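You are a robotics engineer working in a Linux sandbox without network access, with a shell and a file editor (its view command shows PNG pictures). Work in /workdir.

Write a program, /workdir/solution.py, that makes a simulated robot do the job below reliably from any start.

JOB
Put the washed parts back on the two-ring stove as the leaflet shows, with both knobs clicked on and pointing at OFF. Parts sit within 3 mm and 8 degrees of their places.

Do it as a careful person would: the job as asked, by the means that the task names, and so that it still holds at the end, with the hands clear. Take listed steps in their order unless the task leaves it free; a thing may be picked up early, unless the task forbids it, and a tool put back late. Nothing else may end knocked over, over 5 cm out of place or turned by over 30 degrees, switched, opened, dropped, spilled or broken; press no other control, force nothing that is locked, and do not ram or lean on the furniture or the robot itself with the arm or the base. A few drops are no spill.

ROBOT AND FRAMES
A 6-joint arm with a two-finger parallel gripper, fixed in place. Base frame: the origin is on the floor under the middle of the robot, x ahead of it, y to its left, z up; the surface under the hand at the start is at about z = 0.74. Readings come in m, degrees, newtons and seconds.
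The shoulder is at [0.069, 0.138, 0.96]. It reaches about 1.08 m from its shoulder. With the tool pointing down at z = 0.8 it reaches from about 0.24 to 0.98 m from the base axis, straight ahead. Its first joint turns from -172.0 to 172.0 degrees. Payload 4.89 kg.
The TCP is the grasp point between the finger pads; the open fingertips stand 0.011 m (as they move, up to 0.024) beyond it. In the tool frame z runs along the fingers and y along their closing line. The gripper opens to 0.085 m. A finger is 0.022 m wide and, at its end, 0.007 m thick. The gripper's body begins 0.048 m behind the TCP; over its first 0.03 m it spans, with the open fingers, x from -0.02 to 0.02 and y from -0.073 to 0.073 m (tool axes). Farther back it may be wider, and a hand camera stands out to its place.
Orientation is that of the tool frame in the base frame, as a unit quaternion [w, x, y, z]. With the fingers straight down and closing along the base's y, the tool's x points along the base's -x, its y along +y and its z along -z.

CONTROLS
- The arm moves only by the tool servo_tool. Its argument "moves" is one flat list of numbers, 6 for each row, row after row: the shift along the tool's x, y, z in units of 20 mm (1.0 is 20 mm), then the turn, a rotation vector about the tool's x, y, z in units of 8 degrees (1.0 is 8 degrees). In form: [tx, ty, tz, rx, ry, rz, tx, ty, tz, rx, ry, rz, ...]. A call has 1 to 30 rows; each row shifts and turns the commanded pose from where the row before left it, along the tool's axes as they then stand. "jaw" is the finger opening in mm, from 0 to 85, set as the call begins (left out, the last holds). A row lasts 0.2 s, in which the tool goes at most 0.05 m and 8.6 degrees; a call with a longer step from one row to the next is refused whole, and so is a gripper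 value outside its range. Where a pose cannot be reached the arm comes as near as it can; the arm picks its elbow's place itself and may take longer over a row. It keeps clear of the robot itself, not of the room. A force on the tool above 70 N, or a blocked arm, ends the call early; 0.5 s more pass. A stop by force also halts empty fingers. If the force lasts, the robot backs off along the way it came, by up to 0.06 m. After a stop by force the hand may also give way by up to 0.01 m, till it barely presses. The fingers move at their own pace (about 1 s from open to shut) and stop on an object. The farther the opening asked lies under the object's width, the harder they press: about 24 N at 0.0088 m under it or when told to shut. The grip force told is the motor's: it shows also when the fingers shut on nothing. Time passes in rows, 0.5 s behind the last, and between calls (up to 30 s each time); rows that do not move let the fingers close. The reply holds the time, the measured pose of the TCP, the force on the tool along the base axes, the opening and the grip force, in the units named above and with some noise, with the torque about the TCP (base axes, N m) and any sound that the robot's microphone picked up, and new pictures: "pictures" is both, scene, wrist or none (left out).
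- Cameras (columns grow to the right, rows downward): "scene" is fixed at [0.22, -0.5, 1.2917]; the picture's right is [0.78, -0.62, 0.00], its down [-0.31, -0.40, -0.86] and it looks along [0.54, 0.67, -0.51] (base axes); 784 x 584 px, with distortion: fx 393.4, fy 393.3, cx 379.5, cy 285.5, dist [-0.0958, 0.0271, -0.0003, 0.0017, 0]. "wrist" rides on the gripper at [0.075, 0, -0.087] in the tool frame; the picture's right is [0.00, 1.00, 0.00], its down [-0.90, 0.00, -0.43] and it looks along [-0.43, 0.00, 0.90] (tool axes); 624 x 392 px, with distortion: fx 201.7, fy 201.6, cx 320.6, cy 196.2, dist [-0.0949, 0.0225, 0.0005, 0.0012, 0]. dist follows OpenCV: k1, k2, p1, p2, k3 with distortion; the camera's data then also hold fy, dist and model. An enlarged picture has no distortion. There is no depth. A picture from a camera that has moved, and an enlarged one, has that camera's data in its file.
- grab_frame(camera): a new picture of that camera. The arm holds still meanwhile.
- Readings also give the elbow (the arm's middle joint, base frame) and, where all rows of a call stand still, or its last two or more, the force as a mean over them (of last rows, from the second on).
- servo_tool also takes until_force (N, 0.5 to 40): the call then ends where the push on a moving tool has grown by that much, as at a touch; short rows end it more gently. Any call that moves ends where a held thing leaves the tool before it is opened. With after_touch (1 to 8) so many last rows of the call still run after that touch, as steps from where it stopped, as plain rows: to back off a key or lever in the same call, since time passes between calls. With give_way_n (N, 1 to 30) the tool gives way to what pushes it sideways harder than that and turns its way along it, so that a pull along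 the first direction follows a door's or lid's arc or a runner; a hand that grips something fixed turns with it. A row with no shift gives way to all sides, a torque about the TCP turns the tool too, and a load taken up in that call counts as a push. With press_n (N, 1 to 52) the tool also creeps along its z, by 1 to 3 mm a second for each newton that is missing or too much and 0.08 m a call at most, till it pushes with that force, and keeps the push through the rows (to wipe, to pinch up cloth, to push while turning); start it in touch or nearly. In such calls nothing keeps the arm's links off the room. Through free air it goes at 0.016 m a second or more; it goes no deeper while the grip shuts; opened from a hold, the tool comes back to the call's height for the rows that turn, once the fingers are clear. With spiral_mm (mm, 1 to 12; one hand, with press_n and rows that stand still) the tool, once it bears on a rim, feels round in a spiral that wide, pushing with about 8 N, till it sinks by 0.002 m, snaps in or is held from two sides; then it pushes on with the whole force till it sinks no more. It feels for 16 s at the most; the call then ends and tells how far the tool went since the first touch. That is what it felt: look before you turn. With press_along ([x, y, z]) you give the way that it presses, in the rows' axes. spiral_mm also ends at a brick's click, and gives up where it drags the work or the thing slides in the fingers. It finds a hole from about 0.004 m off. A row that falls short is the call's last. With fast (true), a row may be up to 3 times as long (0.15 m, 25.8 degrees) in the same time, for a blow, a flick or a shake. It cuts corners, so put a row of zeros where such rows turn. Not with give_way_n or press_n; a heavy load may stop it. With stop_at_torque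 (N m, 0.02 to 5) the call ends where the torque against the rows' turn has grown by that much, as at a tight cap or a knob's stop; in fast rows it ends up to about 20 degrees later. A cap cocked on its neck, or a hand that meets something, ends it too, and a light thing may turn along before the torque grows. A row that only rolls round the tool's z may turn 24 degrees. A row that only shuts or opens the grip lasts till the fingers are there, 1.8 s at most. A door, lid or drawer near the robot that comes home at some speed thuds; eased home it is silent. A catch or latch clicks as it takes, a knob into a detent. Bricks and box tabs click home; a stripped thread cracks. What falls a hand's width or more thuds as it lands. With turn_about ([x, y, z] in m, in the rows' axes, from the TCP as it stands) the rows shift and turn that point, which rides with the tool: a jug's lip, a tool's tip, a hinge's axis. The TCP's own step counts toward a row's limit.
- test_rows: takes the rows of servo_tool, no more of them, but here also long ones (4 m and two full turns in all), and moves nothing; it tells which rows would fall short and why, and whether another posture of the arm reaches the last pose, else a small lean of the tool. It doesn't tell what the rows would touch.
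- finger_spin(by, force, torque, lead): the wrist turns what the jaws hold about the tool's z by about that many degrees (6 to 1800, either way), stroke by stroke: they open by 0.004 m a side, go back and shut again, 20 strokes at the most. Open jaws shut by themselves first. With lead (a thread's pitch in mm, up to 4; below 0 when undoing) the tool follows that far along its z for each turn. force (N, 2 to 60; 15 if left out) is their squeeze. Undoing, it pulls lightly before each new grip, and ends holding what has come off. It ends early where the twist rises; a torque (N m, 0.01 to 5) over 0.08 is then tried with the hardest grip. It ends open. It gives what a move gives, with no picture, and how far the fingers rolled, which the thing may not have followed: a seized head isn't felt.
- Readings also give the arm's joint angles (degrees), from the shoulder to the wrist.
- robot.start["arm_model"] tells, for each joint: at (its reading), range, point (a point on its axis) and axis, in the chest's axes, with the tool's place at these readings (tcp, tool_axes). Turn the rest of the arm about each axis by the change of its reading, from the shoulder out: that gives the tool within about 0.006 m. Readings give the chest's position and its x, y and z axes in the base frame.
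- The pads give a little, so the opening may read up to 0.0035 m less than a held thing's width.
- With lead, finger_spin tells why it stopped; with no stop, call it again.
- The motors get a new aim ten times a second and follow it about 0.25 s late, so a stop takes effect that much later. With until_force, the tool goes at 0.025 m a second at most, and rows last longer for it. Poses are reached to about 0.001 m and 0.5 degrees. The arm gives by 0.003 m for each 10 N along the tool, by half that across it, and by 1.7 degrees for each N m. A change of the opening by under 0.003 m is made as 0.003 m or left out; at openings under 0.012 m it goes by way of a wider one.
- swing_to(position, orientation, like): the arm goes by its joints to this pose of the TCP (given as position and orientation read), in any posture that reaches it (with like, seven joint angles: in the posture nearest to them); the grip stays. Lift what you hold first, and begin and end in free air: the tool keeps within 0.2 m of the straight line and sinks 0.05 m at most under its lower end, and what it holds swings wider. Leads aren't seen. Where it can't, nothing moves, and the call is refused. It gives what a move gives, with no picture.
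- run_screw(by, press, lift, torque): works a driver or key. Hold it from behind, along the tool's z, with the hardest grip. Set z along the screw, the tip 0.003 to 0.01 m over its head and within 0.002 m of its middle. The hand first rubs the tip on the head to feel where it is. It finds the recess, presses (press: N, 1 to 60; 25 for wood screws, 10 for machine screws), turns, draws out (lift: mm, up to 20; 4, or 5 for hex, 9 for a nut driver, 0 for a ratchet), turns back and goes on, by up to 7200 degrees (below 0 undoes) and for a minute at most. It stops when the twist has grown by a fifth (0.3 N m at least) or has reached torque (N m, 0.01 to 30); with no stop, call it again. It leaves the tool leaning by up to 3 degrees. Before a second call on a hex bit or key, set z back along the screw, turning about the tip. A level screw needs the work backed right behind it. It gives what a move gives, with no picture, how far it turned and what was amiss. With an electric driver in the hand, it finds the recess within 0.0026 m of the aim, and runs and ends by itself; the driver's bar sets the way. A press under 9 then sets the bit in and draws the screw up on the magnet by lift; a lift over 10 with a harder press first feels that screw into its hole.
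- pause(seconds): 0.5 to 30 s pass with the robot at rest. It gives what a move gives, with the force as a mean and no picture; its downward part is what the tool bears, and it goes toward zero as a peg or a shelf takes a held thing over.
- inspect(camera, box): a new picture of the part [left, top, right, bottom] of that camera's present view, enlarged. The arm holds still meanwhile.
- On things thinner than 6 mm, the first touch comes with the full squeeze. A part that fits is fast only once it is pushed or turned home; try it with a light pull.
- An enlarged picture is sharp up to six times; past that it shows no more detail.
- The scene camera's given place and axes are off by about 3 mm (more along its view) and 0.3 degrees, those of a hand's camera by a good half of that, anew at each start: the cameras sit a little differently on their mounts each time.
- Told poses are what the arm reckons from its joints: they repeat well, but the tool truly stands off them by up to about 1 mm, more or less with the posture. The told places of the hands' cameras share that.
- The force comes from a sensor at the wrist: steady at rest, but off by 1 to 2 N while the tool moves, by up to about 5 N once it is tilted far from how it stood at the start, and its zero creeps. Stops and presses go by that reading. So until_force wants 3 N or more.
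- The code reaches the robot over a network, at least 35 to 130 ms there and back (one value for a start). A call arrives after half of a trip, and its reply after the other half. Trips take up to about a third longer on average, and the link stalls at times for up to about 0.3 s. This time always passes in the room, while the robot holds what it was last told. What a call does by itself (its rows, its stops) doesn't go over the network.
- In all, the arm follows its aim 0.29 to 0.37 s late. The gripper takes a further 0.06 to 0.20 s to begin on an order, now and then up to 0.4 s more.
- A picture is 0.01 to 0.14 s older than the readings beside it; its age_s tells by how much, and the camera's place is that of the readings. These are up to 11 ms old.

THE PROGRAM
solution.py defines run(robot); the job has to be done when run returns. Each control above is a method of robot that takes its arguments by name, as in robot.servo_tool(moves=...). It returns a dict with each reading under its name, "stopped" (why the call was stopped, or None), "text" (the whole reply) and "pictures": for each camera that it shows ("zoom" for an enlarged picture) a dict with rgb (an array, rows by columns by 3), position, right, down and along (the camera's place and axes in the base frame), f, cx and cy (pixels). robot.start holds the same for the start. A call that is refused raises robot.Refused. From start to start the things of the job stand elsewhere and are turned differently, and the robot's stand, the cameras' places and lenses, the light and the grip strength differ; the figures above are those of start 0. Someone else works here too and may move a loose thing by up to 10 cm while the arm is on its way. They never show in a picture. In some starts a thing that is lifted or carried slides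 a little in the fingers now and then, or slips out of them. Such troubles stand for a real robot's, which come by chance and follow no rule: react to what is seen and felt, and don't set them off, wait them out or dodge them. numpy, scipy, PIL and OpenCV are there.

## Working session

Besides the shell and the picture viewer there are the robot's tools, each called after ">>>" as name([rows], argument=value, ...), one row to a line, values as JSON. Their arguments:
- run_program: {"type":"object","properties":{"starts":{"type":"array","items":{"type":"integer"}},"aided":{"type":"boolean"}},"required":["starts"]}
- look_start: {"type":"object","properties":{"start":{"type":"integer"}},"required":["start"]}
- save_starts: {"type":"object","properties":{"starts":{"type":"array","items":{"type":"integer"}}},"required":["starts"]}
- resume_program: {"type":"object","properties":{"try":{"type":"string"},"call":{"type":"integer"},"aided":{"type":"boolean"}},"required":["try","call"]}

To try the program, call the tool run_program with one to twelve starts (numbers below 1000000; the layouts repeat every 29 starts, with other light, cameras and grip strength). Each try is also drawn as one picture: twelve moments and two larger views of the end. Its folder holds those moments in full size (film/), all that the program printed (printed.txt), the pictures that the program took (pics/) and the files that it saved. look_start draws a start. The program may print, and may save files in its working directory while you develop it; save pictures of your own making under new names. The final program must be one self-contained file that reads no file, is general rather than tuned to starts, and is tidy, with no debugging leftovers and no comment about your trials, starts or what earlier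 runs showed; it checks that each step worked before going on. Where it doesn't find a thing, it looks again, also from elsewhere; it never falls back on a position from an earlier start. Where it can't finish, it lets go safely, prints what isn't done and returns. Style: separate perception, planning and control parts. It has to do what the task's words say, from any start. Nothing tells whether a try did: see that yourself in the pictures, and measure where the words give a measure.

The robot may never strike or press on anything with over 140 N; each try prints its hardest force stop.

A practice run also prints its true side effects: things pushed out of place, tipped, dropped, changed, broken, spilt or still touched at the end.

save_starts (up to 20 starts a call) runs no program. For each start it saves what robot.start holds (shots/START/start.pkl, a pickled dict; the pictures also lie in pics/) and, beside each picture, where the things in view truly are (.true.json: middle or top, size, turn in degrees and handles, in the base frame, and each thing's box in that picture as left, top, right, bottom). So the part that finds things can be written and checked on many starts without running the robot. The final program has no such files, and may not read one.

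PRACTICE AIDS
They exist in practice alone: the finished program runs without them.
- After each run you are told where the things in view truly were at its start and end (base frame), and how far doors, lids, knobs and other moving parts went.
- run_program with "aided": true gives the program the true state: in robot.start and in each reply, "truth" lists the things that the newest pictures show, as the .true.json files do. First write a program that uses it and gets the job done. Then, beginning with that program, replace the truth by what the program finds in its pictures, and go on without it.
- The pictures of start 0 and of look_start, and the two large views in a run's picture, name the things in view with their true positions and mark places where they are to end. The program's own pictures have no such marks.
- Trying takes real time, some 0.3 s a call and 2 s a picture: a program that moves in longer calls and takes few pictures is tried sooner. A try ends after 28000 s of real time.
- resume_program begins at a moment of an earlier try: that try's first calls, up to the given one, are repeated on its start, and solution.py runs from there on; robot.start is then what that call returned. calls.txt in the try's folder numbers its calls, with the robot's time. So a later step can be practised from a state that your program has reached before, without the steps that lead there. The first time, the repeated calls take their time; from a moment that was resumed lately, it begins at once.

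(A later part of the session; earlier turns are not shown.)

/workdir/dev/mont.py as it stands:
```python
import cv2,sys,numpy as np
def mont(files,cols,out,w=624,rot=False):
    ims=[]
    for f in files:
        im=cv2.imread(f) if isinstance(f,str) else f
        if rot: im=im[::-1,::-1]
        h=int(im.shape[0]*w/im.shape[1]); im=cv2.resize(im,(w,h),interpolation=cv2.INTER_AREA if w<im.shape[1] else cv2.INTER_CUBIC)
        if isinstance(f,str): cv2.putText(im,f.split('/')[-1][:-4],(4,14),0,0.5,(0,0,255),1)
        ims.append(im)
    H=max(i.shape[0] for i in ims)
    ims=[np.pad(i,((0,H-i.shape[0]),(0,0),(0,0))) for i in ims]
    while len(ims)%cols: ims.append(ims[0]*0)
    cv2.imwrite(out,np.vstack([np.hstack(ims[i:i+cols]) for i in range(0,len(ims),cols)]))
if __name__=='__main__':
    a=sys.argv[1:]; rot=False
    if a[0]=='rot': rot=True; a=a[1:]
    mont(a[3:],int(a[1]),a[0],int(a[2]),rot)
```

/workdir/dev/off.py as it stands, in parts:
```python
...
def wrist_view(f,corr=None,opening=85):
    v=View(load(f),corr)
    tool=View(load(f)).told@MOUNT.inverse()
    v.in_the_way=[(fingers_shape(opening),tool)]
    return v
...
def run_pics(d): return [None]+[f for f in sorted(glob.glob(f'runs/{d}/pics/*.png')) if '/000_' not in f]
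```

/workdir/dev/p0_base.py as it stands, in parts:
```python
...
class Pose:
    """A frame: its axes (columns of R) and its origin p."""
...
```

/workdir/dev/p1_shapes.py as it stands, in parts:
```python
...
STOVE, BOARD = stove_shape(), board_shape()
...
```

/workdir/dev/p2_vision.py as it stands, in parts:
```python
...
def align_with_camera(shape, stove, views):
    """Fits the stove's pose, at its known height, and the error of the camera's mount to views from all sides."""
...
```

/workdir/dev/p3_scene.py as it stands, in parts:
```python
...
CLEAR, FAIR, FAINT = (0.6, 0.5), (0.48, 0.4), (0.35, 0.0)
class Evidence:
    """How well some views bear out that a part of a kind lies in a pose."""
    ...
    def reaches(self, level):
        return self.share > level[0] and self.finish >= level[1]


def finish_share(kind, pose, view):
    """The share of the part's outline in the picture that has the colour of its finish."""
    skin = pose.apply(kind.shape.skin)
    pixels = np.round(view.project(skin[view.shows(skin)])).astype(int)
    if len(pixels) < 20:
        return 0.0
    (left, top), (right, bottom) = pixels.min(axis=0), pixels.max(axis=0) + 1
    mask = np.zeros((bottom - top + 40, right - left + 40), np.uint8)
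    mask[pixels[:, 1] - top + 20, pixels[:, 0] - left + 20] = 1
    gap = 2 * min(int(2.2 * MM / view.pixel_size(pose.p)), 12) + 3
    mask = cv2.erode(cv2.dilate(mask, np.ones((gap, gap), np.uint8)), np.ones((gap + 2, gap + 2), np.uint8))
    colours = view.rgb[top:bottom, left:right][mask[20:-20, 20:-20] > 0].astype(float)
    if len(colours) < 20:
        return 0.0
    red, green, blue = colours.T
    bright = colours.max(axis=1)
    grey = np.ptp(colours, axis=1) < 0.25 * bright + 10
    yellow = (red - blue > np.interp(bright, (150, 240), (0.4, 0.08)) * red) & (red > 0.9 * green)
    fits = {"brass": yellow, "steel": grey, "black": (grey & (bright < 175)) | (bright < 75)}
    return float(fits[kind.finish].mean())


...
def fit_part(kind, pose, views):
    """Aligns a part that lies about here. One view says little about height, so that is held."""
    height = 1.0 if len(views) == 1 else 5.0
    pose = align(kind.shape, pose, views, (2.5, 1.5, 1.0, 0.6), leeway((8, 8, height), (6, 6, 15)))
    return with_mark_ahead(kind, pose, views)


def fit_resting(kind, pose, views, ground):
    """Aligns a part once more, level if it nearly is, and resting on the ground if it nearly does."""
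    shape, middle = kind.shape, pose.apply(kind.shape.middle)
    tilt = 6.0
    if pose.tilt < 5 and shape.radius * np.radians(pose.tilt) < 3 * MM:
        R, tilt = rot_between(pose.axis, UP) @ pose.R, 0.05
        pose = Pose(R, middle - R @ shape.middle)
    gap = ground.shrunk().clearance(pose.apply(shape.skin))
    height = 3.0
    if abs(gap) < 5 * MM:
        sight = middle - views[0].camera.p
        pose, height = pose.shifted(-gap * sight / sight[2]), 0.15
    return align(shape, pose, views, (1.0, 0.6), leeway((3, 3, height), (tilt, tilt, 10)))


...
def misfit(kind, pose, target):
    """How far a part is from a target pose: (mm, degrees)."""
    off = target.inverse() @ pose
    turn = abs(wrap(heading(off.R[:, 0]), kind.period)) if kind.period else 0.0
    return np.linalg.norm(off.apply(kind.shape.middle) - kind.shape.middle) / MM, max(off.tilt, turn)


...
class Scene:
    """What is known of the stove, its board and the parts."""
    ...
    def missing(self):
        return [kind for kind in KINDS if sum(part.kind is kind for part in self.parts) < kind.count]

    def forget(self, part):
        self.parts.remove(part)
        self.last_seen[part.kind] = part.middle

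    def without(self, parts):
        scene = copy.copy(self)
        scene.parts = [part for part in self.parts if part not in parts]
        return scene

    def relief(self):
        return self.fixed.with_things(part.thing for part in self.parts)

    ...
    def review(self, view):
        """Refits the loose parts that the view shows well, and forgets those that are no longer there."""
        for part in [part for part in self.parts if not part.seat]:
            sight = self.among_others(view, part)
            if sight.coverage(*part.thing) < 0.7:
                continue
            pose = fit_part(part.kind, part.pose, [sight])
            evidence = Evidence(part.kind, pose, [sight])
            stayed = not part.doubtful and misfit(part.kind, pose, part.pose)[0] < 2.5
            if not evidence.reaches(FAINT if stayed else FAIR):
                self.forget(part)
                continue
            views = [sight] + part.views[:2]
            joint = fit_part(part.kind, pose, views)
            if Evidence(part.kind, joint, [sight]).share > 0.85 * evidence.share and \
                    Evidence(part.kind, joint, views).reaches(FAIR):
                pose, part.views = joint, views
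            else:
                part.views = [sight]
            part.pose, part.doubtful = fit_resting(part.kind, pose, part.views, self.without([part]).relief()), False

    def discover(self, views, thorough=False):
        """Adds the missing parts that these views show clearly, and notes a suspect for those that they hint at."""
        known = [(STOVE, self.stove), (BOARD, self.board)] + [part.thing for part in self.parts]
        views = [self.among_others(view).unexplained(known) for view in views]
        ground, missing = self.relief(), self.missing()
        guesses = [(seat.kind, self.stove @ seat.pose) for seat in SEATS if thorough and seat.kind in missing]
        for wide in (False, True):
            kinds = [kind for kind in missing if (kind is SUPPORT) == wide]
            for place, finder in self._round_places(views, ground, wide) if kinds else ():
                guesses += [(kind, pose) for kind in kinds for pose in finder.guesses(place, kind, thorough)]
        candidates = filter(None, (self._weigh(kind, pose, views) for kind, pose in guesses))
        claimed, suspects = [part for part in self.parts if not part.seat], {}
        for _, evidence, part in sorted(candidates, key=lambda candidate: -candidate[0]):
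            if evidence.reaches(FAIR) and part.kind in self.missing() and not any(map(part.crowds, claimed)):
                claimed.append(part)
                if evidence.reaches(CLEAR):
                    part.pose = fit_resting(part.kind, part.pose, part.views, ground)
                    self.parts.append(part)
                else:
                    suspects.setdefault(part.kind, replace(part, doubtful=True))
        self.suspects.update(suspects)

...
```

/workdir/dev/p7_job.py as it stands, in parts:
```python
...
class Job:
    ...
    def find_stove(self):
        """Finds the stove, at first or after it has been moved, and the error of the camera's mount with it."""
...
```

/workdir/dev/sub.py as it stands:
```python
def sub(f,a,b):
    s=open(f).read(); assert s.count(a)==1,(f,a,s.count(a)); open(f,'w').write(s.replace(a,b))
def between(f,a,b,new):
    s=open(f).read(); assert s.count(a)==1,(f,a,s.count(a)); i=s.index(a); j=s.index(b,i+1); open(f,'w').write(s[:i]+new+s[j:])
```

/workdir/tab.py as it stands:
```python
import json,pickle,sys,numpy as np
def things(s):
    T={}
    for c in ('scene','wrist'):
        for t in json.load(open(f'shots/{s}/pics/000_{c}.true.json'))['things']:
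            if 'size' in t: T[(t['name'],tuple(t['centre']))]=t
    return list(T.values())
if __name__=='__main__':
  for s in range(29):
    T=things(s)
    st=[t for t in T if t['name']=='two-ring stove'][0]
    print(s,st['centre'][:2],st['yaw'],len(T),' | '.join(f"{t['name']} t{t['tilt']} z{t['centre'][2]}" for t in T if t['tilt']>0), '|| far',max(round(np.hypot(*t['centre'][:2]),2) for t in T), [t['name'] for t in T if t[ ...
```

```bash
cd /workdir && grep -n "" runs/014_start104/printed.txt | sed -n '/right small burner: seated/,/left large cover: seated/p' | cut -c1-200 | tail -32; echo; grep -n "" runs/014_start100/printed.txt | sed -n '/left large flame ring: seated/,/right small cover: seated/p' | cut -c1-200
```

```text
126:    . 391s {'jaw': 74.0}  [] [801.7, 317.6, 856.2] [0.0, -0.1, 0.3] w 0.0739
127:  stove_in [-0.1, 0.8, 0.6] s0.80 L1.70
128:  seen pic34 left large flame ring ('large flame ring [801.4, 318.0, 840.5] t1 n1 s0.83 f1.00 m306 TRUE-EST [0.6, -1.0, -0.5] t0 y-121.0', [0.6, 0.7])
129:left large flame ring: seated
130:  pick small flame ring l0 d4.5 a0 g9 w44 st27 yaw-91 1.3s
131:    . 397s {'jaw': 62.0}  [] [801.3, 317.6, 926.3] [0.3, 0.5, -0.2] w 0.0619
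132:  review pic35 small flame ring [641.0, -218.0, 755.3] t27 n2 s0.92 f1.00 m304 TRUE-EST [1.0, 1.0, 0.7] t27 y6.0 moved 0.8/0.1
133:  pick small flame ring l0 d4.5 a0 g9 w44 st27 yaw-91 0.8s
134:    . 414s {'jaw': 0.0}  [] [641.0, -226.2, 770.9] [-0.5, 1.3, -0.5] w 0.0435
135:  held pic36 s0.84 f1.00 m226 d [0.9, -0.4, 0.0] [0.1, 0.1, -0.0] t0  TRUE-EST [1.0, 0.0, -0.1] t0 y60.0
136:  stove_in [0.7, 0.5, 0.8] s0.71 L1.23
137:  lower goal [803.0, 141.6, 858.5]
138:    . 427s {'until_force': 4} stopped in row 9: touch [] [803.8, 141.4, 858.6] [-0.2, 0.8, 0.4] w 0.0435
139:    . 428s {'jaw': 62.0}  [] [803.8, 141.4, 858.6] [-0.6, 0.0, 0.5] w 0.0616
140:  stove_in [0.5, 0.6, 0.8] s0.72 L1.47
141:  seen pic37 right small flame ring ('small flame ring [802.2, 142.3, 840.9] t1 n1 s0.83 f0.99 m233 TRUE-EST [0.8, -0.3, -0.9] t0 y60.0', [0.5, 0.7])
142:right small flame ring: seated
143:  pick large cover l0 d6.75 a0 g9 w58 st0 yaw-14 0.9s
144:    . 434s {'jaw': 76.0}  [] [801.6, 141.8, 928.5] [-0.1, 0.1, -0.4] w 0.0768
145:  review pic38 large cover [604.5, 394.9, 758.0] t0 n3 s0.62 f1.00 m113 TRUE-EST [0.5, 0.1, -0.0] t0 y-90.0 moved 0.6/0.0
146:  pick large cover l0 d6.75 a0 g9 w58 st0 yaw-14 0.5s
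147:    . 446s {'jaw': 0.0}  [] [604.6, 395.4, 773.3] [-0.2, 0.2, 0.5] w 0.0572
148:  held pic39 s0.75 f1.00 m151 d [-0.2, -0.4, -0.1] [0.1, -0.2, 0.0] t0  TRUE-EST [0.3, 0.1, -0.0] t0 y-105.0
149:  stove_in [-0.2, 0.2, 0.8] s0.67 L1.50
150:  lower goal [801.7, 318.1, 863.0]
151:    . 458s {'until_force': 4} stopped in row 8: touch [] [802.3, 318.1, 865.7] [-0.2, 0.4, 0.2] w 0.0572
152:    . 461s {'press_n': 9}  [] [802.0, 317.4, 864.9] [-1.5, -1.7, 7.9] w 0.0572
153:    . 474s {'press_n': 9, 'spiral_mm': 3} stopped in row 8: it sank and bears again, or is held from two sides; the commanded pose is now the measured one [] [803.5, 319.8, 862.5] [-0.5, -1.6, 1.5
154:    . 476s {'jaw': 76.0}  [] [803.4, 320.2, 862.5] [-0.4, 0.1, 0.2] w 0.076
155:  stove_in [-0.1, 0.1, 0.7] s0.77 L1.57
156:  seen pic40 left large cover ('large cover [802.3, 320.1, 847.9] t3 n1 s0.67 f1.00 m138 TRUE-EST [1.7, -0.1, -0.9] t0 y-107.0', [2.5, 3.0])
157:left large cover: seated

116:left large flame ring: seated
117:  pick small flame ring l0 d4.5 a0 g9 w44 st0 yaw-94 1.3s
118:    . 301s {'jaw': 62.0}  [] [853.1, 267.7, 925.3] [0.8, 1.1, -0.4] w 0.0619
119:  review pic31 small flame ring [654.9, -221.5, 758.2] t0 n3 s0.79 f1.00 m233 TRUE-EST [0.1, 1.5, -0.2] t0 y-90.0 moved 0.3/0.0
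120:  pick small flame ring l0 d4.5 a0 g9 w44 st0 yaw-87 1.0s
121:    . 315s {'jaw': 0.0}  [] [654.8, -222.0, 775.7] [0.3, 1.8, 0.4] w 0.044
122:    . 316s {'until_force': 20} stopped in row 4: the held thing left the tool; the commanded pose is now the measured one [] [654.5, -221.9, 790.7] [0.2, 1.3, -0.2] w 0.0255
123:    . 318s {'jaw': 62.0}  [] [654.6, -221.9, 790.5] [0.2, 1.1, -0.1] w 0.0619
124:right small flame ring: the part didn't come up in the fingers
125:  review pic32 LOST small flame ring s0.92 f0.14 m77
126:  review pic32 small cover [653.9, 11.3, 760.4] t19 n1 s0.77 f0.98 m95 TRUE-EST [1.1, 3.7, -2.4] t0 y-90.0 moved 3.6/18.7
127:  discover pic32 th=False 0.2s missing ['small flame ring'] suspects []
128:  discover pic32 th=True 0.3s missing ['small flame ring'] suspects []
129:  review pic33 small cover [653.5, 9.4, 763.5] t25 n2 s0.80 f0.97 m94 TRUE-EST [1.5, 5.6, -5.5] t0 y-90.0 moved 3.6/7.0
130:  discover pic33 th=False 0.2s missing ['small flame ring'] suspects []
131:  discover pic33 th=True 0.3s missing ['small flame ring'] suspects []
132:  discover pic34 th=False 0.2s missing ['small flame ring'] suspects []
133:  discover pic34 th=True 0.3s missing ['small flame ring'] suspects []
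134:  review pic35 pan support [913.3, -178.3, 781.1] t0 n2 s0.84 f1.00 m1027 TRUE-EST [-0.3, 1.3, -0.1] t0 y-112.0 moved 0.1/0.0
135:  discover pic35 th=False 0.2s missing ['small flame ring'] suspects []
136:  discover pic35 th=True 1.0s missing ['small flame ring'] suspects []
137:  review pic36 trivet [655.6, 178.8, 758.7] t0 n3 s0.86 f0.86 m215 TRUE-EST [-0.6, 1.2, 0.3] t0 y-90.0 moved 0.2/0.0
138:  review pic36 small cover [655.3, 15.4, 754.9] t25 n3 s0.83 f0.90 m114 TRUE-EST [-0.3, -0.4, 3.1] t0 y-90.0 moved 10.6/2.6
139:  discover pic36 th=False 0.2s missing [] suspects [] 
140:      + small flame ring [654.2, -220.5, 760.3] t4 n1 s0.92 f1.00 m261 TRUE-EST [0.8, 0.5, -2.3] t0 y-91.0
141:  pick small flame ring l0 d4.5 a0 g9 w44 st4 yaw-10 0.9s
142:  review pic37 small flame ring [655.5, -221.3, 758.2] t0 n2 s0.56 f1.00 m106 TRUE-EST [-0.5, 1.3, -0.2] t0 y-91.0 moved 2.6/3.9
143:  pick small flame ring l0 d4.5 a0 g9 w44 st0 yaw-14 0.8s
144:    . 356s {'jaw': 0.0}  [] [655.3, -221.1, 775.6] [0.0, 1.1, 0.3] w 0.0431
145:  held pic38 s0.77 f0.99 m185 d [0.2, -1.4, -0.0] [0.1, 0.0, 0.0] t0  TRUE-EST [-0.7, 1.4, 0.3] t0 y-68.0
146:  stove_in [-0.0, 0.2, 0.3] s0.59 L1.25
147:  lower goal [853.0, 92.3, 857.8]
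148:    . 368s {'until_force': 4} stopped in row 9: touch [] [852.8, 92.0, 857.6] [0.3, 1.9, 0.5] w 0.0431
149:    . 370s {'jaw': 62.0}  [] [852.8, 92.0, 857.6] [0.1, 1.8, 0.3] w 0.0624
150:  stove_in [-0.1, 0.5, 0.5] s0.72 L1.42
151:  seen pic39 right small flame ring ('small flame ring [852.9, 91.0, 840.5] t1 n1 s0.75 f0.97 m184 TRUE-EST [-0.9, 1.0, -0.5] t0 y-68.0', [0.5, 0.9])
152:right small flame ring: seated
153:  pick large cover l0 d6.75 a0 g9 w58 st0 yaw28 0.8s
154:    . 375s {'jaw': 76.0}  [] [852.3, 92.2, 927.5] [0.0, 1.2, 0.4] w 0.0764
155:  review pic40 large cover [655.9, 343.9, 758.1] t0 n3 s0.67 f1.00 m137 TRUE-EST [-0.9, 1.1, -0.1] t0 y-90.0 moved 0.2/0.0
156:  pick large cover l0 d6.75 a0 g9 w58 st0 yaw24 0.5s
157:    . 387s {'jaw': 0.0}  [] [656.5, 344.7, 773.1] [-0.2, 0.6, 0.3] w 0.058
158:  held pic41 s0.62 f1.00 m98 d [-0.3, -0.9, 0.0] [0.1, 0.2, 0.0] t0  TRUE-EST [-1.0, 1.1, 0.8] t0 y-105.0
159:  stove_in [0.2, -0.3, -0.1] s0.60 L1.49
160:  lower goal [854.1, 267.4, 862.1]
161:    . 399s {'until_force': 4} stopped in row 9: touch [] [854.6, 267.9, 862.1] [-0.1, 1.0, 0.4] w 0.058
162:    . 400s {'jaw': 76.0}  [] [854.6, 267.9, 862.1] [-0.2, 1.2, 0.2] w 0.0767
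163:  stove_in [0.2, -0.2, 0.2] s0.76 L1.42
164:  seen pic42 left large cover ('large cover [853.8, 267.0, 847.4] t1 n1 s0.65 f1.00 m131 TRUE-EST [-0.8, 1.0, -0.4] t0 y-105.0', [0.5, 1.4])
165:left large cover: seated
166:  pick small cover None 6.6s
167:  pick small cover None 6.3s
168:  pick small cover None 6.0s
169:  pick small cover None 6.2s
170:  review pic43 small cover [655.7, 13.5, 758.1] t0 n3 s0.86 f1.00 m188 TRUE-EST [-0.7, 1.5, -0.1] t0 y-90.0 moved 3.7/24.9
171:right small cover: the hand had no way to the part
172:  review pic44 trivet [655.6, 178.8, 758.7] t0 n3 s0.86 f0.91 m233 TRUE-EST [-0.6, 1.2, 0.3] t0 y-90.0 moved 0.1/0.0
173:  review pic44 small cover [655.7, 13.5, 758.1] t0 n3 s0.89 f0.06 m32 TRUE-EST [-0.7, 1.5, -0.1] t0 y-90.0 moved 0.0/0.0
174:  pick small cover l0 d6.75 a0 g9 w46 st0 yaw-1 0.5s
175:    . 440s {'jaw': 64.0}  [] [647.7, 21.5, 1034.8] [0.1, 1.8, -0.4] w 0.0647
176:  review pic45 small cover [655.7, 13.6, 758.1] t0 n3 s0.51 f1.00 m53 TRUE-EST [-0.7, 1.4, -0.1] t0 y-90.0 moved 0.1/0.0
177:  pick small cover l0 d6.75 a0 g9 w46 st0 yaw-8 0.5s
178:    . 450s {'jaw': 0.0}  [] [655.9, 14.0, 775.7] [-0.6, 1.7, 0.0] w 0.0451
179:  held pic46 s0.59 f1.00 m68 d [0.2, -0.9, 0.0] [-0.0, 0.2, -0.0] t0  TRUE-EST [-1.2, 1.2, 0.6] t1 y-78.0
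180:  stove_in [-0.1, 0.4, 0.2] s0.59 L1.29
181:  lower goal [853.3, 92.1, 865.0]
182:    . 462s {'until_force': 4} stopped in row 8: touch [] [853.7, 91.8, 864.8] [0.1, 1.3, -0.1] w 0.0451
183:    . 463s {'jaw': 64.0}  [] [853.7, 91.8, 864.8] [-0.1, 1.1, -0.4] w 0.0641
184:  stove_in [-0.1, 0.4, 0.4] s0.73 L1.27
185:  seen pic47 right small cover ('small cover [852.6, 90.6, 847.5] t2 n1 s0.64 f1.00 m105 TRUE-EST [0.4, 1.4, -0.5] t0 y-77.0', [1.0, 2.2])
186:right small cover: seated
```

```bash
cd /workdir && grep -n "" runs/014_start98/printed.txt | sed -n '/left drip pan: seated/,/left large burner: seated/p' | cut -c1-200; cat dev/z_debug.py
```

```text
59:left drip pan: seated
60:  pick drip pan l0 d2.0 a0 g9 w42 st0 yaw-7 0.1s
61:  review pic19 drip pan [612.2, -6.7, 757.8] t0 n2 s0.75 f0.99 m465 TRUE-EST [-0.2, 0.7, 0.2] t0 y-15.0 moved 0.3/0.0
62:  review pic19 small flame ring [607.7, -171.1, 754.6] t23 n2 s0.76 f1.00 m107 TRUE-EST [0.3, 1.1, 0.4] t23 y158.0 moved 0.1/0.6
63:  review pic19 small cover [605.4, 114.3, 758.4] t0 n3 s0.76 f0.99 m131 TRUE-EST [-0.4, 0.7, -0.4] t0 y-90.0 moved 0.3/0.0
64:  pick drip pan l0 d2.0 a0 g9 w42 st0 yaw-11 0.1s
65:    . 176s {'jaw': 0.0}  [] [612.1, -6.9, 779.5] [-0.1, 0.4, 0.2] w 0.0
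66:    . 178s {'jaw': 60.0}  [] [612.1, -6.9, 779.5] [-0.1, 0.7, -0.1] w 0.06
67:right drip pan: the part didn't come up in the fingers
68:  review pic20 LOST drip pan s0.04 f0.50 m-265
69:  review pic20 small flame ring [607.8, -170.9, 754.7] t24 n3 s0.81 f0.99 m180 TRUE-EST [0.2, 0.9, 0.3] t23 y158.0 moved 0.2/0.4
70:  review pic20 small burner [699.7, -155.8, 767.8] t0 n3 s0.77 f0.93 m198 TRUE-EST [0.3, 0.8, 0.2] t0 y6.0 moved 0.0/0.0
71:  review pic20 small cover [605.5, 114.4, 758.4] t0 n3 s0.86 f0.98 m134 TRUE-EST [-0.5, 0.6, -0.4] t0 y-90.0 moved 0.1/0.0
72:  discover pic20 th=False 0.2s missing [] suspects [] 
73:      + drip pan [697.4, -41.1, 757.9] t0 n1 s0.86 f0.99 m625 TRUE-EST [0.6, 0.1, 0.1] t0 y-14.0
74:  pick drip pan l0 d2.0 a0 g9 w42 st0 yaw-3 0.2s
75:  review pic21 small burner [700.0, -155.9, 767.8] t0 n3 s0.72 f0.87 m157 TRUE-EST [-0.0, 0.9, 0.2] t0 y6.0 moved 0.3/0.0
76:  review pic21 drip pan [697.8, -41.1, 757.8] t0 n2 s0.75 f0.98 m467 TRUE-EST [0.2, 0.1, 0.2] t0 y-14.0 moved 0.4/0.0
77:  pick drip pan l0 d2.0 a0 g9 w42 st0 yaw-1 0.1s
78:    . 195s {'jaw': 0.0}  [] [698.0, -41.0, 779.3] [-0.4, 0.8, 0.3] w 0.0407
79:  held pic22 s0.67 f1.00 m270 d [-0.1, -0.5, -0.3] [-0.2, -0.3, -0.0] t0  TRUE-EST [0.1, 0.1, 0.1] t0 y1.0
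80:  stove_in [0.3, 0.3, 0.4] s0.62 L1.37
81:  lower goal [803.2, 192.2, 834.5]
82:    . 208s {'until_force': 4} stopped in row 12: touch [] [802.8, 191.6, 834.2] [0.0, 0.6, -0.3] w 0.0407
83:    . 209s {'jaw': 60.0}  [] [802.8, 191.6, 834.2] [0.0, 0.2, 0.1] w 0.06
84:  stove_in [0.5, 0.4, 0.2] s0.78 L1.43
85:  seen pic23 right drip pan ('drip pan [802.6, 191.0, 813.0] t1 n1 s0.77 f1.00 m501 TRUE-EST [-0.6, 1.0, -0.0] t0 y1.0', [0.9, 0.7])
86:right drip pan: seated
87:  pick large burner l-65 d1.0 a-7 g9 w56 st32 yaw79 2.2s
88:    . 217s {'jaw': 74.0}  [] [803.5, 193.1, 904.2] [0.1, 0.3, -0.8] w 0.0741
89:  review pic24 large burner [792.3, 745.0, 759.2] t44 n3 s0.71 f1.00 m171 TRUE-EST [0.7, 1.0, -0.2] t43 y158.0 moved 0.4/0.4
90:  pick large burner l-65 d1.0 a-7 g9 w56 st32 yaw80 1.4s
91:    . 232s {'jaw': 0.0}  [] [782.2, 736.5, 776.4] [-3.3, 1.1, -1.8] w 0.0557
92:  held pic25 s0.64 f0.52 m45 d [0.4, -0.3, 0.0] [0.1, 0.1, -0.2] t10  TRUE-EST [0.9, 0.3, 0.2] t10 y83.0
93:    . 247s {'until_force': 3.5} stopped in row 14: touch [] [635.8, -5.1, 780.0] [-5.7, 2.0, -1.6] w 0.0552
94:    . 249s {'jaw': 74.0}  [] [635.8, -5.1, 780.1] [-5.8, 2.0, -2.1] w 0.0743
95:  review pic26 small flame ring [607.8, -170.9, 754.8] t24 n3 s0.74 f1.00 m129 TRUE-EST [0.2, 0.9, 0.2] t23 y158.0 moved 0.1/0.2
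96:  review pic26 large burner [652.5, -5.6, 767.8] t0 n1 s0.72 f0.98 m290 TRUE-EST [-0.5, 0.6, 0.2] t0 y81.0 moved 2.7/10.0
97:  pick large burner l0 d10.0 a0 g9 w56 st0 yaw-40 0.7s
98:  review pic27 large burner [652.7, -5.7, 767.9] t0 n2 s0.72 f0.96 m276 TRUE-EST [-0.7, 0.7, 0.1] t0 y81.0 moved 0.3/0.0
99:  pick large burner l0 d10.0 a0 g9 w56 st0 yaw-37 0.7s
100:    . 269s {'jaw': 0.0}  [] [652.1, -6.0, 783.5] [-0.5, 0.5, 0.9] w 0.0557
101:  held pic28 s0.74 f1.00 m268 d [0.4, -0.6, -0.2] [-0.4, -0.1, -0.0] t0  TRUE-EST [-0.6, 0.6, 0.3] t0 y117.0
102:  stove_in [0.2, -0.1, 0.6] s0.71 L0.91
103:  lower goal [803.6, 367.8, 839.8]
104:    . 283s {'until_force': 4} stopped in row 12: touch [] [803.8, 367.4, 839.7] [0.2, 0.0, 0.9] w 0.0557
105:    . 284s {'jaw': 74.0}  [] [803.8, 367.4, 839.8] [-0.1, -0.5, 0.1] w 0.0743
106:  stove_in [0.5, 0.2, 0.3] s0.71 L1.29
107:  seen pic29 left large burner ('large burner [803.7, 367.4, 824.3] t1 n1 s0.68 f1.00 m258 TRUE-EST [-0.7, 0.6, -0.3] t0 y116.0', [0.1, 0.6])
108:left large burner: seated


def _debug():
    import time
    def f(p): return np.round(p.p * 1000, 1).tolist(), np.round(np.degrees(rotation_vector(p.R)), 1).tolist()
    def wrap_(owner, name, after):
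        orig = getattr(owner, name) if owner else globals()[name]
        def new(*a, **k):
            t = time.process_time(); r = orig(*a, **k); after(r, time.process_time() - t, *a, **k); return r
        setattr(owner, name, new) if owner else globals().__setitem__(name, new)
    G = {}
    def ev(e): return f"s{e.share:.2f} f{e.finish:.2f} m{e.merit*1000:.0f}"
    def desc(p): return f"{p.kind.name} {np.round(p.middle*1000,1).tolist()} t{p.pose.tilt:.0f} n{len(p.views)} " + (ev(Evidence(p.kind, p.pose, p.views[:1])) if p.views else "") + truth_of(p.kind, p.middle)
    def run_(r, dt, s, rows, goal, **k):
        G['t'] = s.reading['time']
        x = [l for l in s.reading['text'].splitlines() if l.startswith('heard')]
        if s.reading['stopped'] or x or 'press_n' in k or 'jaw' in k:
            print(f"    . {G['t']:.0f}s", {a: b for a, b in k.items() if a != 'press_along'}, (s.reading['stopped'] or '')[:150].replace('the force on the tool changed by as much as was asked; the commanded pose now lies on the row\'s line, as far along as the tool got', 'touch'), x, np.round(s.pose.p*1000,1).tolist(), s.reading['force'], 'w', s.reading['width'])
    wrap_(Arm, '_run', run_)
    def view_(r, dt, s, pic):
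        G['n'] = G.get('n', 0) + 1
    wrap_(Eye, '_view', view_)
    wrap_(None, 'align_with_camera', lambda r, dt, *a: print('  cal', f(r[0]), f(r[1])))
    def disc(r, dt, s, views, thorough=False):
        new = [p for p in s.parts if id(p) not in G.setdefault('known', {}) and not p.seat]
        G['known'].update({id(p): p for p in new})
        print(f"  discover pic{G['n']} th={thorough} {dt:.1f}s missing", [k.name for k in s.missing()], 'suspects', [desc(p) for k, p in s.suspects.items() if k in s.missing()], *['\n      + ' + desc(p) for p in new])
    wrap_(Scene, 'discover', disc)
    orig_review = Scene.review
    def review(s, view):
        old = {p: p.pose for p in s.parts}
        orig_review(s, view)
        for p, pose in old.items():
            if p not in s.parts: print(f"  review pic{G['n']} LOST", p.kind.name, ev(Evidence(p.kind, fit_part(p.kind, pose, [s.among_others(view)]), [s.among_others(view)])))
            elif p.pose is not pose: print(f"  review pic{G['n']}", desc(p), 'moved %.1f/%.1f' % misfit(p.kind, p.pose, pose))
    Scene.review = review
    wrap_(Planner, 'pick', lambda r, dt, s, part, seat, now: print('  pick', part.kind.name, r and f"l{r.hold.lean} d{r.hold.depth} a{r.hold.aside} g{r.hold.gap} w{r.hold.grip.width} st{180-r.tool.tilt:.0f} yaw{heading(-r.tool.R[:,0]):.0f}", f"{dt:.1f}s"))
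    def held_(r, dt, kind, held, tool, view):
        if r is None: return print(f"  held pic{G['n']} NONE", truth_of(kind, (tool @ held).apply(kind.shape.middle)))
        print(f"  held pic{G['n']}", ev(Evidence(kind, tool @ r, [view])), 'd', np.round((r.apply(kind.shape.middle) - held.apply(kind.shape.middle)) * 1000, 1).tolist(), np.round(np.degrees(rotation_vector(r.R @ held.R.T)), 1).tolist(), f"t{(tool @ r).tilt:.0f}", truth_of(kind, (tool @ r).apply(kind.shape.middle)))
    wrap_(None, 'fit_held', held_)
    def sin(r, dt, s, v):
        e = SeenEdges(s.built(), r or s.stove, v)
        print('  stove_in', r and np.round((r.p - s.stove.p) * 1000, 1).tolist(), f"s{e.found()/max(e.lengths.sum(),1e-3):.2f} L{e.lengths.sum():.2f}")
    wrap_(Scene, 'stove_in', sin)
    TN = {'large cover': 'large burner cover', 'small cover': 'small burner cover', 'trivet': 'coffee pot trivet', 'knob': 'gas knob'}
    def truth_of(kind, p):
        T = [t for t in G.get('truth') or [] if t.get('name') == TN.get(kind.name, kind.name) and 'centre' in t]
        if not T: return ''
        t = min(T, key=lambda t: np.linalg.norm(np.array(t['centre']) - p))
        return f" TRUE-EST {np.round((np.array(t['centre']) - p) * 1000, 1).tolist()} t{t.get('tilt')} y{t.get('yaw')}"
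    class Spy:
        def __init__(s, robot): s._r = robot
        def __getattr__(s, n):
            a = getattr(s._r, n)
            if n not in ('inspect', 'grab_frame'): return a
            def call(**k):
                r = a(**k); t = r.get('truth'); G['truth'] = t.get('things') if isinstance(t, dict) else t; return r
            return call
    orig_run = run
    globals()['run'] = lambda robot: orig_run(Spy(robot))
    wrap_(Scene, 'seen_on_seat', lambda r, dt, s, seat, e, v: print(f"  seen pic{G['n']}", seat.name, r and (desc(r[0]), np.round(r[1], 1).tolist())))
    orig_lower = Job.lower_into
    def lower(s, goal, seat):
        print('  lower goal', np.round(goal.p * 1000, 1).tolist()); return orig_lower(s, goal, seat)
    Job.lower_into = lower


_debug()
```

```bash
cd /workdir && cat dev/show.py | head -30; python3 dev/show.py 2 100:32,33,36,44
```

```text
import sys,glob,cv2,numpy as np
def run_pics(d): return [None]+[f for f in sorted(glob.glob(f'runs/{d}/pics/*.png')) if '/000_' not in f]
ims=[]
for a in sys.argv[2:]:
    d,ns=a.split(':'); d=glob.glob(f'runs/*_start{d}')[-1][5:] if d.isdigit() else d
    P=run_pics(d)
    for n in ns.split(','):
        im=cv2.imread(P[int(n)]); im=cv2.resize(im,(620,390),interpolation=cv2.INTER_AREA)
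        cv2.putText(im,f'{d[4:]}:{n}',(5,18),0,0.6,(0,0,255),2); ims.append(im)
c=int(sys.argv[1])
while len(ims)%c: ims.append(np.zeros_like(ims[0]))
cv2.imwrite('/tmp/s.png',np.vstack([np.hstack(ims[i:i+c]) for i in range(0,len(ims),c)]))
```

View /tmp/s.png

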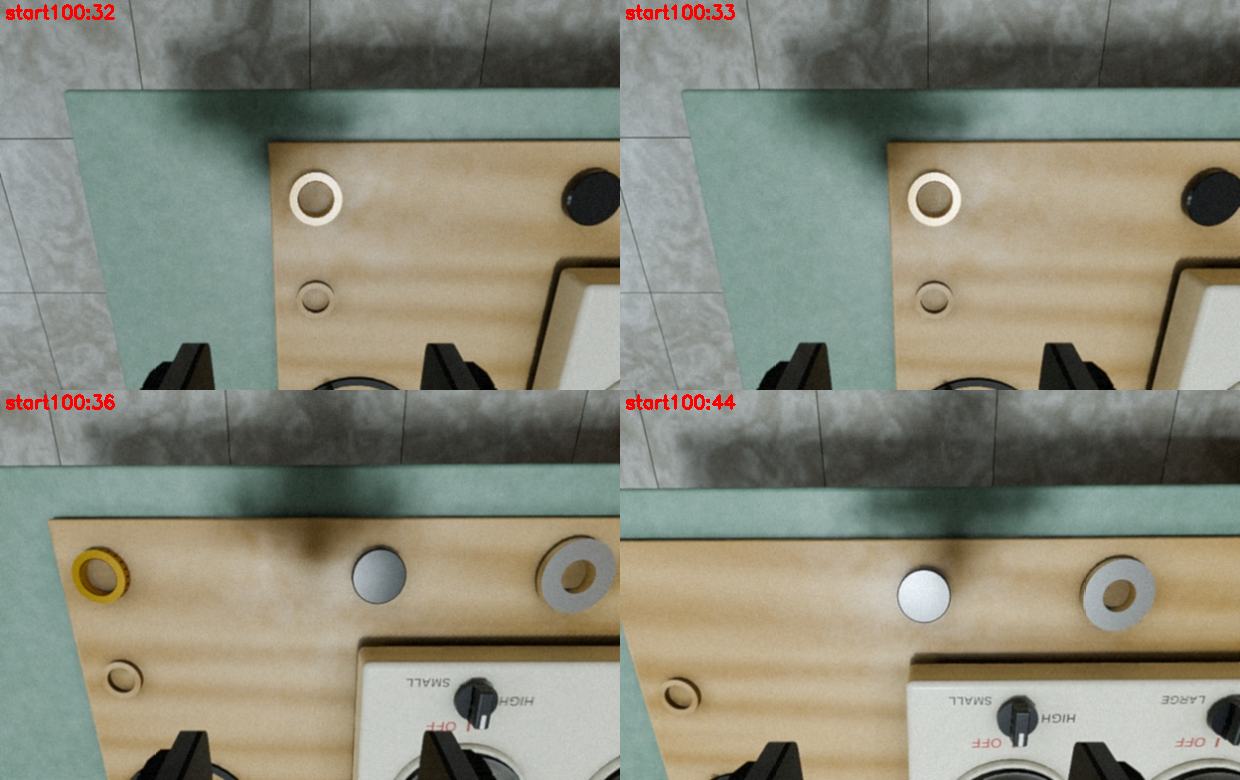

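```bash
cd /workdir && cat dev/off.py dev/t_review.py dev/t_survey.py dev/t_stove.py; python3 - <<'E'
import glob,cv2,numpy as np
P=[None]+[f for f in sorted(glob.glob('runs/014_start100/pics/*.png')) if '/000_' not in f]
for n,(u,v) in ((32,(336,198)),(44,(304,206)),(36,(380,186)),(36,(560,340)),(44,(500,170))):
    im=cv2.imread(P[n])[...,::-1]; s=im.shape[1]/620
    print(n,im.shape,im[int(v*s)-2:int(v*s)+3,int(u*s)-2:int(u*s)+3].mean((0,1)))
E
```

```text
import json,glob,sys,time,pickle,os
os.environ.setdefault('OMP_NUM_THREADS','1'); os.environ.setdefault('OPENBLAS_NUM_THREADS','1')
sys.path.insert(0,'dev'); sys.path.insert(0,'.')
exec(''.join(open(f).read() for f in sorted(glob.glob('dev/p[0-9]_*.py'))))
from mont import mont
from tab import things as true_things
def load(f):
    d=json.load(open(f[:-4]+'.json')); d['rgb']=cv2.imread(f)[:,:,::-1].copy(); return d
def draw(view,items,labels=None,im=None):
    im=np.ascontiguousarray(view.rgb[:,:,::-1]).copy() if im is None else im
    for n,(shape,pose) in enumerate(items):
        e=SeenEdges(shape,pose,view)
        for u in view.project(e.points):
            cv2.circle(im,(int(round(u[0]*16)),int(round(u[1]*16))),12,(255,0,255),-1,cv2.LINE_AA,4)
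        if labels and len(e.index): cv2.putText(im,labels[n],tuple(int(x) for x in view.project(pose.p)),0,0.5,(0,0,255),1)
    return im
def start_of(s): return pickle.load(open(f'shots/{s}/start.pkl','rb'))
def pose_of(reading):
    w, x, y, z = reading["orientation"]
    return Pose(Rotation.from_quat([x, y, z, w]).as_matrix(), np.array(reading["position"], float))
_s=start_of(0); MOUNT=pose_of(_s).inverse()@camera_of(_s['pictures']['wrist'])
def wrist_view(f,corr=None,opening=85):
    v=View(load(f),corr)
    tool=View(load(f)).told@MOUNT.inverse()
    v.in_the_way=[(fingers_shape(opening),tool)]
    return v
NAMES={'drip pan':PAN,'large burner':LARGE_BURNER,'small burner':SMALL_BURNER,'large flame ring':LARGE_RING,'small flame ring':SMALL_RING,'large burner cover':LARGE_COVER,'small burner cover':SMALL_COVER,'pan support':SUPPORT,'coffee pot trivet':TRIVET,'gas knob':KNOB}
def run_pics(d): return [None]+[f for f in sorted(glob.glob(f'runs/{d}/pics/*.png')) if '/000_' not in f]
exec(open('dev/off.py').read())
# re-check the pictures that gave trouble
def scene(s):
    S,c=(Pose(*x) for x in pickle.load(open(f'/tmp/cal{s}.pkl','rb'))); return Scene(S),c
for s,n,K,p,op in ((63,39,SMALL_COVER,(0.576,0.061,0.752),64),(63,43,SMALL_COVER,(0.576,0.061,0.752),64),(63,52,SMALL_COVER,(0.576,0.061,0.752),64),(76,11,KNOB,(0.655,0.195,0.752,25),78),(76,15,KNOB,(0.655,0.195,0.752,25),62),(76,44,SMALL_RING,(0.703,-0.113,0.752),62)):
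    sc,c=scene(s); v=wrist_view(run_pics(f'013_start{s}')[n],c,op)
    part=Part(K,at(*p),[]); sc.parts.append(part); sight=sc.among_others(v,part)
    pose=fit_part(K,part.pose,[sight]); e=Evidence(K,pose,[sight]); 
    print(s,n,K.name,'cov %.2f s%.2f f%.2f'%(sight.coverage(*part.thing),e.share,e.finish),np.round(misfit(K,pose,part.pose),1))
sc,c=scene(63); v=wrist_view(run_pics('013_start63')[31],c,62); sc.discover([v]); print([(p.kind.name,np.round(p.middle,3),round(p.pose.tilt),round(Evidence(p.kind,p.pose,[v]).finish,2)) for p in sc.parts],[k.name for k in sc.suspects])
for s,n in ((69,31),(69,24),(75,34),(75,29),(75,27),(76,10),(76,41),(76,42)):
    sc,c=scene(s); v=wrist_view(run_pics(f'013_start{s}')[n],c,62); t=time.time(); sc.discover([v]); print(s,n,[(p.kind.name,np.round(p.middle,3).tolist(),round(p.pose.tilt)) for p in sc.parts],[(k.name,np.round(p.middle,3).tolist()) for k,p in sc.suspects.items() if k in sc.missing()])
exec(open('dev/off.py').read())
_w=Scene._weigh; C=[]
def w(*a):
    r=_w(*a)
    if r: C.append(r[1:])
    return r
Scene._weigh=staticmethod(w)
for d in sys.argv[1:]:
    s=int(d.split('start')[1]); P=run_pics(d); TT=[T for T in true_things(s%29) if T['name'] in NAMES]
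    S,c=(Pose(*x) for x in pickle.load(open(f'/tmp/cal{s}.pkl','rb')))
    W=[wrist_view(f,c) for f in P[5:10]]; C.clear()
    t=time.time(); sc=Scene(S); sc.discover(W)
    print('start',s,'time',round(time.time()-t,1),len(C),'missing',[k.name for k in sc.missing()], 'sus',[k.name for k in sc.suspects])
    f=lambda c:f"{c[1].kind.name} m{c[0].merit*1000:.0f} s{c[0].share:.2f} f{c[0].finish:.2f} t{c[1].pose.tilt:.0f}"
    E=[]
    for T in TT:
        K=NAMES[T['name']]; X=np.array(T['centre'])
        near=sorted([c for c in C if np.linalg.norm(c[1].middle-X)<0.025],key=lambda c:-c[0].merit)
        own=([c for c in near if c[1] in sc.parts and c[1].kind is K]+[c for c in near if c[1].kind is K])[:1]; oth=[c for c in near if c[1].kind is not K][:1]
        if own: E.append(own[0][1].middle-X)
        if not own or own[0][1] not in sc.parts or own[0][0].share<0.68 or own[0][0].finish<0.7 or np.abs(own[0][1].middle-X).max()>0.002 or abs(own[0][1].pose.tilt-T['tilt'])>3 or (oth and oth[0][0].merit>0.65*own[0][0].merit) or (K is KNOB and abs(wrap(heading(own[0][1].pose.R[:,0])-T['yaw']-90))>4): print(f"  t{T['tilt']:<3}",*[f(c)+f" d{np.round((c[1].middle-X)*1000).astype(int)} n{len(c[1].views)}"+('' if c[1] in sc.parts else ' NOT TAKEN') for c in own] or ['NONE '+K.name],'|',*map(f,oth))
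    far=[c for c in C if all(np.linalg.norm(c[1].middle-T['centre'])>0.025 for T in TT) and c[0].finish>0.4]
    print('   med err',np.round(np.median(E,0)*1000,1),'false:',[f(c) for c in sorted(far,key=lambda c:-c[0].share)[:2]])
exec(open('dev/off.py').read())
RUNS={'011_start0':1,'011_start1':1,'011_start5':1,'011_start6':1,'011_start11':1,'011_start17':1,'012_start3':0,'013_start57':0,'013_start63':0,'013_start69':0,'013_start75':0,'013_start76':0,'013_start85':0}
for d in RUNS:
    s=int(d.split('start')[1]); P=run_pics(d)
    S=find_stove(STOVE,wrist_view(P[1])); V=[wrist_view(f) for f in P[2:5]]
    T=[t for t in true_things(s%29) if t['name']=='two-ring stove'][0]
    z1=S.p[2]
    S,c=align_with_camera(STOVE,Pose(S.R,np.r_[S.p[:2],0.807]),V)
    print(d,round(z1*1000,1),np.round(S.p*1000-np.r_[T['centre'][:2],0.807]*1000,1),round(heading(S.R[:,0])-90-T['yaw'],2),np.round(c.p*1000,1),np.round(np.degrees(rotation_vector(c.R)),2),[round(SeenEdges(STOVE,S,v).found()/SeenEdges(STOVE,S,v).lengths.sum(),2) for v in V])
    pickle.dump([(S.R,S.p),(c.R,c.p)],open(f'/tmp/cal{s}.pkl','wb'))
32 (388, 624, 3) [221.4  215.24 201.48]
44 (388, 624, 3) [222.   229.28 234.08]
36 (388, 624, 3) [132.4  142.12 145.08]
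36 (388, 624, 3) [194.28 198.24 192.36]
44 (388, 624, 3) [156.   161.88 161.64]
```

```bash
cd /workdir && python3 - <<'E'
exec(open('dev/sub.py').read())
f='dev/p3_scene.py'
sub(f,'''    """The share of the part's outline in the picture that has the colour of its finish."""''','''    """The share of the part's outline in the picture that has the colour of its finish. Glare hides any colour."""''')
sub(f,'''    return float(fits[kind.finish].mean())''','''    return float(np.maximum(fits[kind.finish], 0.6 * (bright > 210)).mean())''')
between(f,'''            pose = fit_part(part.kind, part.pose, [sight])
''','''    def discover''','''            refitted = refit(part, sight)
            if refitted:
                pose, part.views = refitted
                part.pose = fit_resting(part.kind, pose, part.views, self.without([part]).relief())
                part.doubtful = False
            else:
                self.forget(part)

''')
sub(f,'''def fit_resting(''','''def refit(part, view):
    """The part's pose after a new view, and the views that show it so; None if it isn't there."""
    kind, views = part.kind, [view] + part.views[:2]
    alone = fit_part(kind, part.pose, [view])
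    evidence = Evidence(kind, alone, [view])
    plain = evidence.reaches(FAIR)
    trials = [(part.pose, 0.85 if part.doubtful or len(views) < 3 else 0.65), (alone, 0.85)]
    for guess, need in trials if plain else trials[:not part.doubtful]:
        joint = fit_part(kind, guess, views)
        share = Evidence(kind, joint, [view]).share
        if share > max(need * evidence.share, FAINT[0]) and Evidence(kind, joint, views).reaches(FAIR):
            return joint, views
    return (alone, [view]) if plain else None


def fit_resting(''')
E
sed -n '/    def review/,/    def discover/p' dev/p3_scene.py
cat > dev/t_rev2.py <<'E'
exec(open('dev/off.py').read())
# replays all non-held pictures of a run through review, for parts that have not been touched yet
import re
def setup(d):
    P=run_pics(d); S=find_stove(STOVE,wrist_view(P[1])); V=[wrist_view(f) for f in P[2:5]]
    S,c=align_with_camera(STOVE,Pose(S.R,np.r_[S.p[:2],0.8067]),V)
    sc=Scene(S); sc.discover([wrist_view(f,c) for f in P[5:10]]); return P,c,sc
for d in sys.argv[1:]:
    P,c,sc=setup(d); print(d,'missing',[k.name for k in sc.missing()])
    ref={p:p.pose for p in sc.parts}
    for n in range(10,len(P)):
        v=wrist_view(P[n],c,60); old={p:(p.pose,p.views) for p in sc.parts}
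        sc.review(v)
        for p,(pose,views) in old.items():
            if p not in sc.parts: print('  ',n,'lost',p.kind.name)
            elif p.pose is not pose:
                m=misfit(p.kind,p.pose,ref[p])
                if m[0]>1.5 or m[1]>3 or len(p.views)<2: print('  ',n,p.kind.name,'moved %.1f/%.1f'%m,len(p.views))
E
(python3 dev/t_rev2.py 014_start100 014_start98 > /tmp/a.txt 2>&1 & python3 dev/t_rev2.py 013_start63 014_start101 > /tmp/b.txt 2>&1; wait); cat /tmp/a.txt /tmp/b.txt
```

```text
    def review(self, view):
        """Refits the loose parts that the view shows well, and forgets those that are no longer there."""
        for part in [part for part in self.parts if not part.seat]:
            sight = self.among_others(view, part)
            if sight.coverage(*part.thing) < 0.7:
                continue
            refitted = refit(part, sight)
            if refitted:
                pose, part.views = refitted
                part.pose = fit_resting(part.kind, pose, part.views, self.without([part]).relief())
                part.doubtful = False
            else:
                self.forget(part)

    def discover(self, views, thorough=False):
014_start100 missing []
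   16 lost large flame ring
   32 lost drip pan
   32 lost small burner
   33 small cover moved 2.0/5.9 3
   36 lost knob
   36 small cover moved 4.0/23.7 3
   40 lost knob
   44 lost small flame ring
   48 lost large burner
   49 lost large cover
   57 lost pan support
014_start98 missing []
   10 lost large cover
   11 lost knob
   20 lost drip pan
   20 lost knob
   36 lost small burner
   45 lost large burner
   47 lost pan support
   55 lost pan support
013_start63 missing ['large burner']
   13 small cover moved 1.3/3.7 3
   19 small cover moved 1.3/3.7 3
   32 lost drip pan
   32 lost small burner
   36 lost knob
   39 lost knob
   39 small cover moved 1.4/3.7 3
   40 small cover moved 1.5/3.7 3
   41 small cover moved 0.6/5.1 3
   42 small cover moved 1.5/3.7 3
   43 small cover moved 1.6/3.7 3
   44 small cover moved 1.6/3.7 3
   45 small cover moved 1.7/3.7 3
   47 small cover moved 1.7/3.7 3
   48 small cover moved 1.7/3.7 3
   49 small cover moved 1.7/3.7 3
   51 small cover moved 1.6/3.7 3
   52 small cover moved 1.7/3.7 3
   53 lost small flame ring
   53 small cover moved 1.9/3.7 3
   54 small cover moved 1.7/3.7 3
   59 lost pan support
014_start101 missing []
   17 lost knob
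   39 lost knob
   42 lost drip pan
   43 lost large cover
   46 lost drip pan
   52 lost pan support
```

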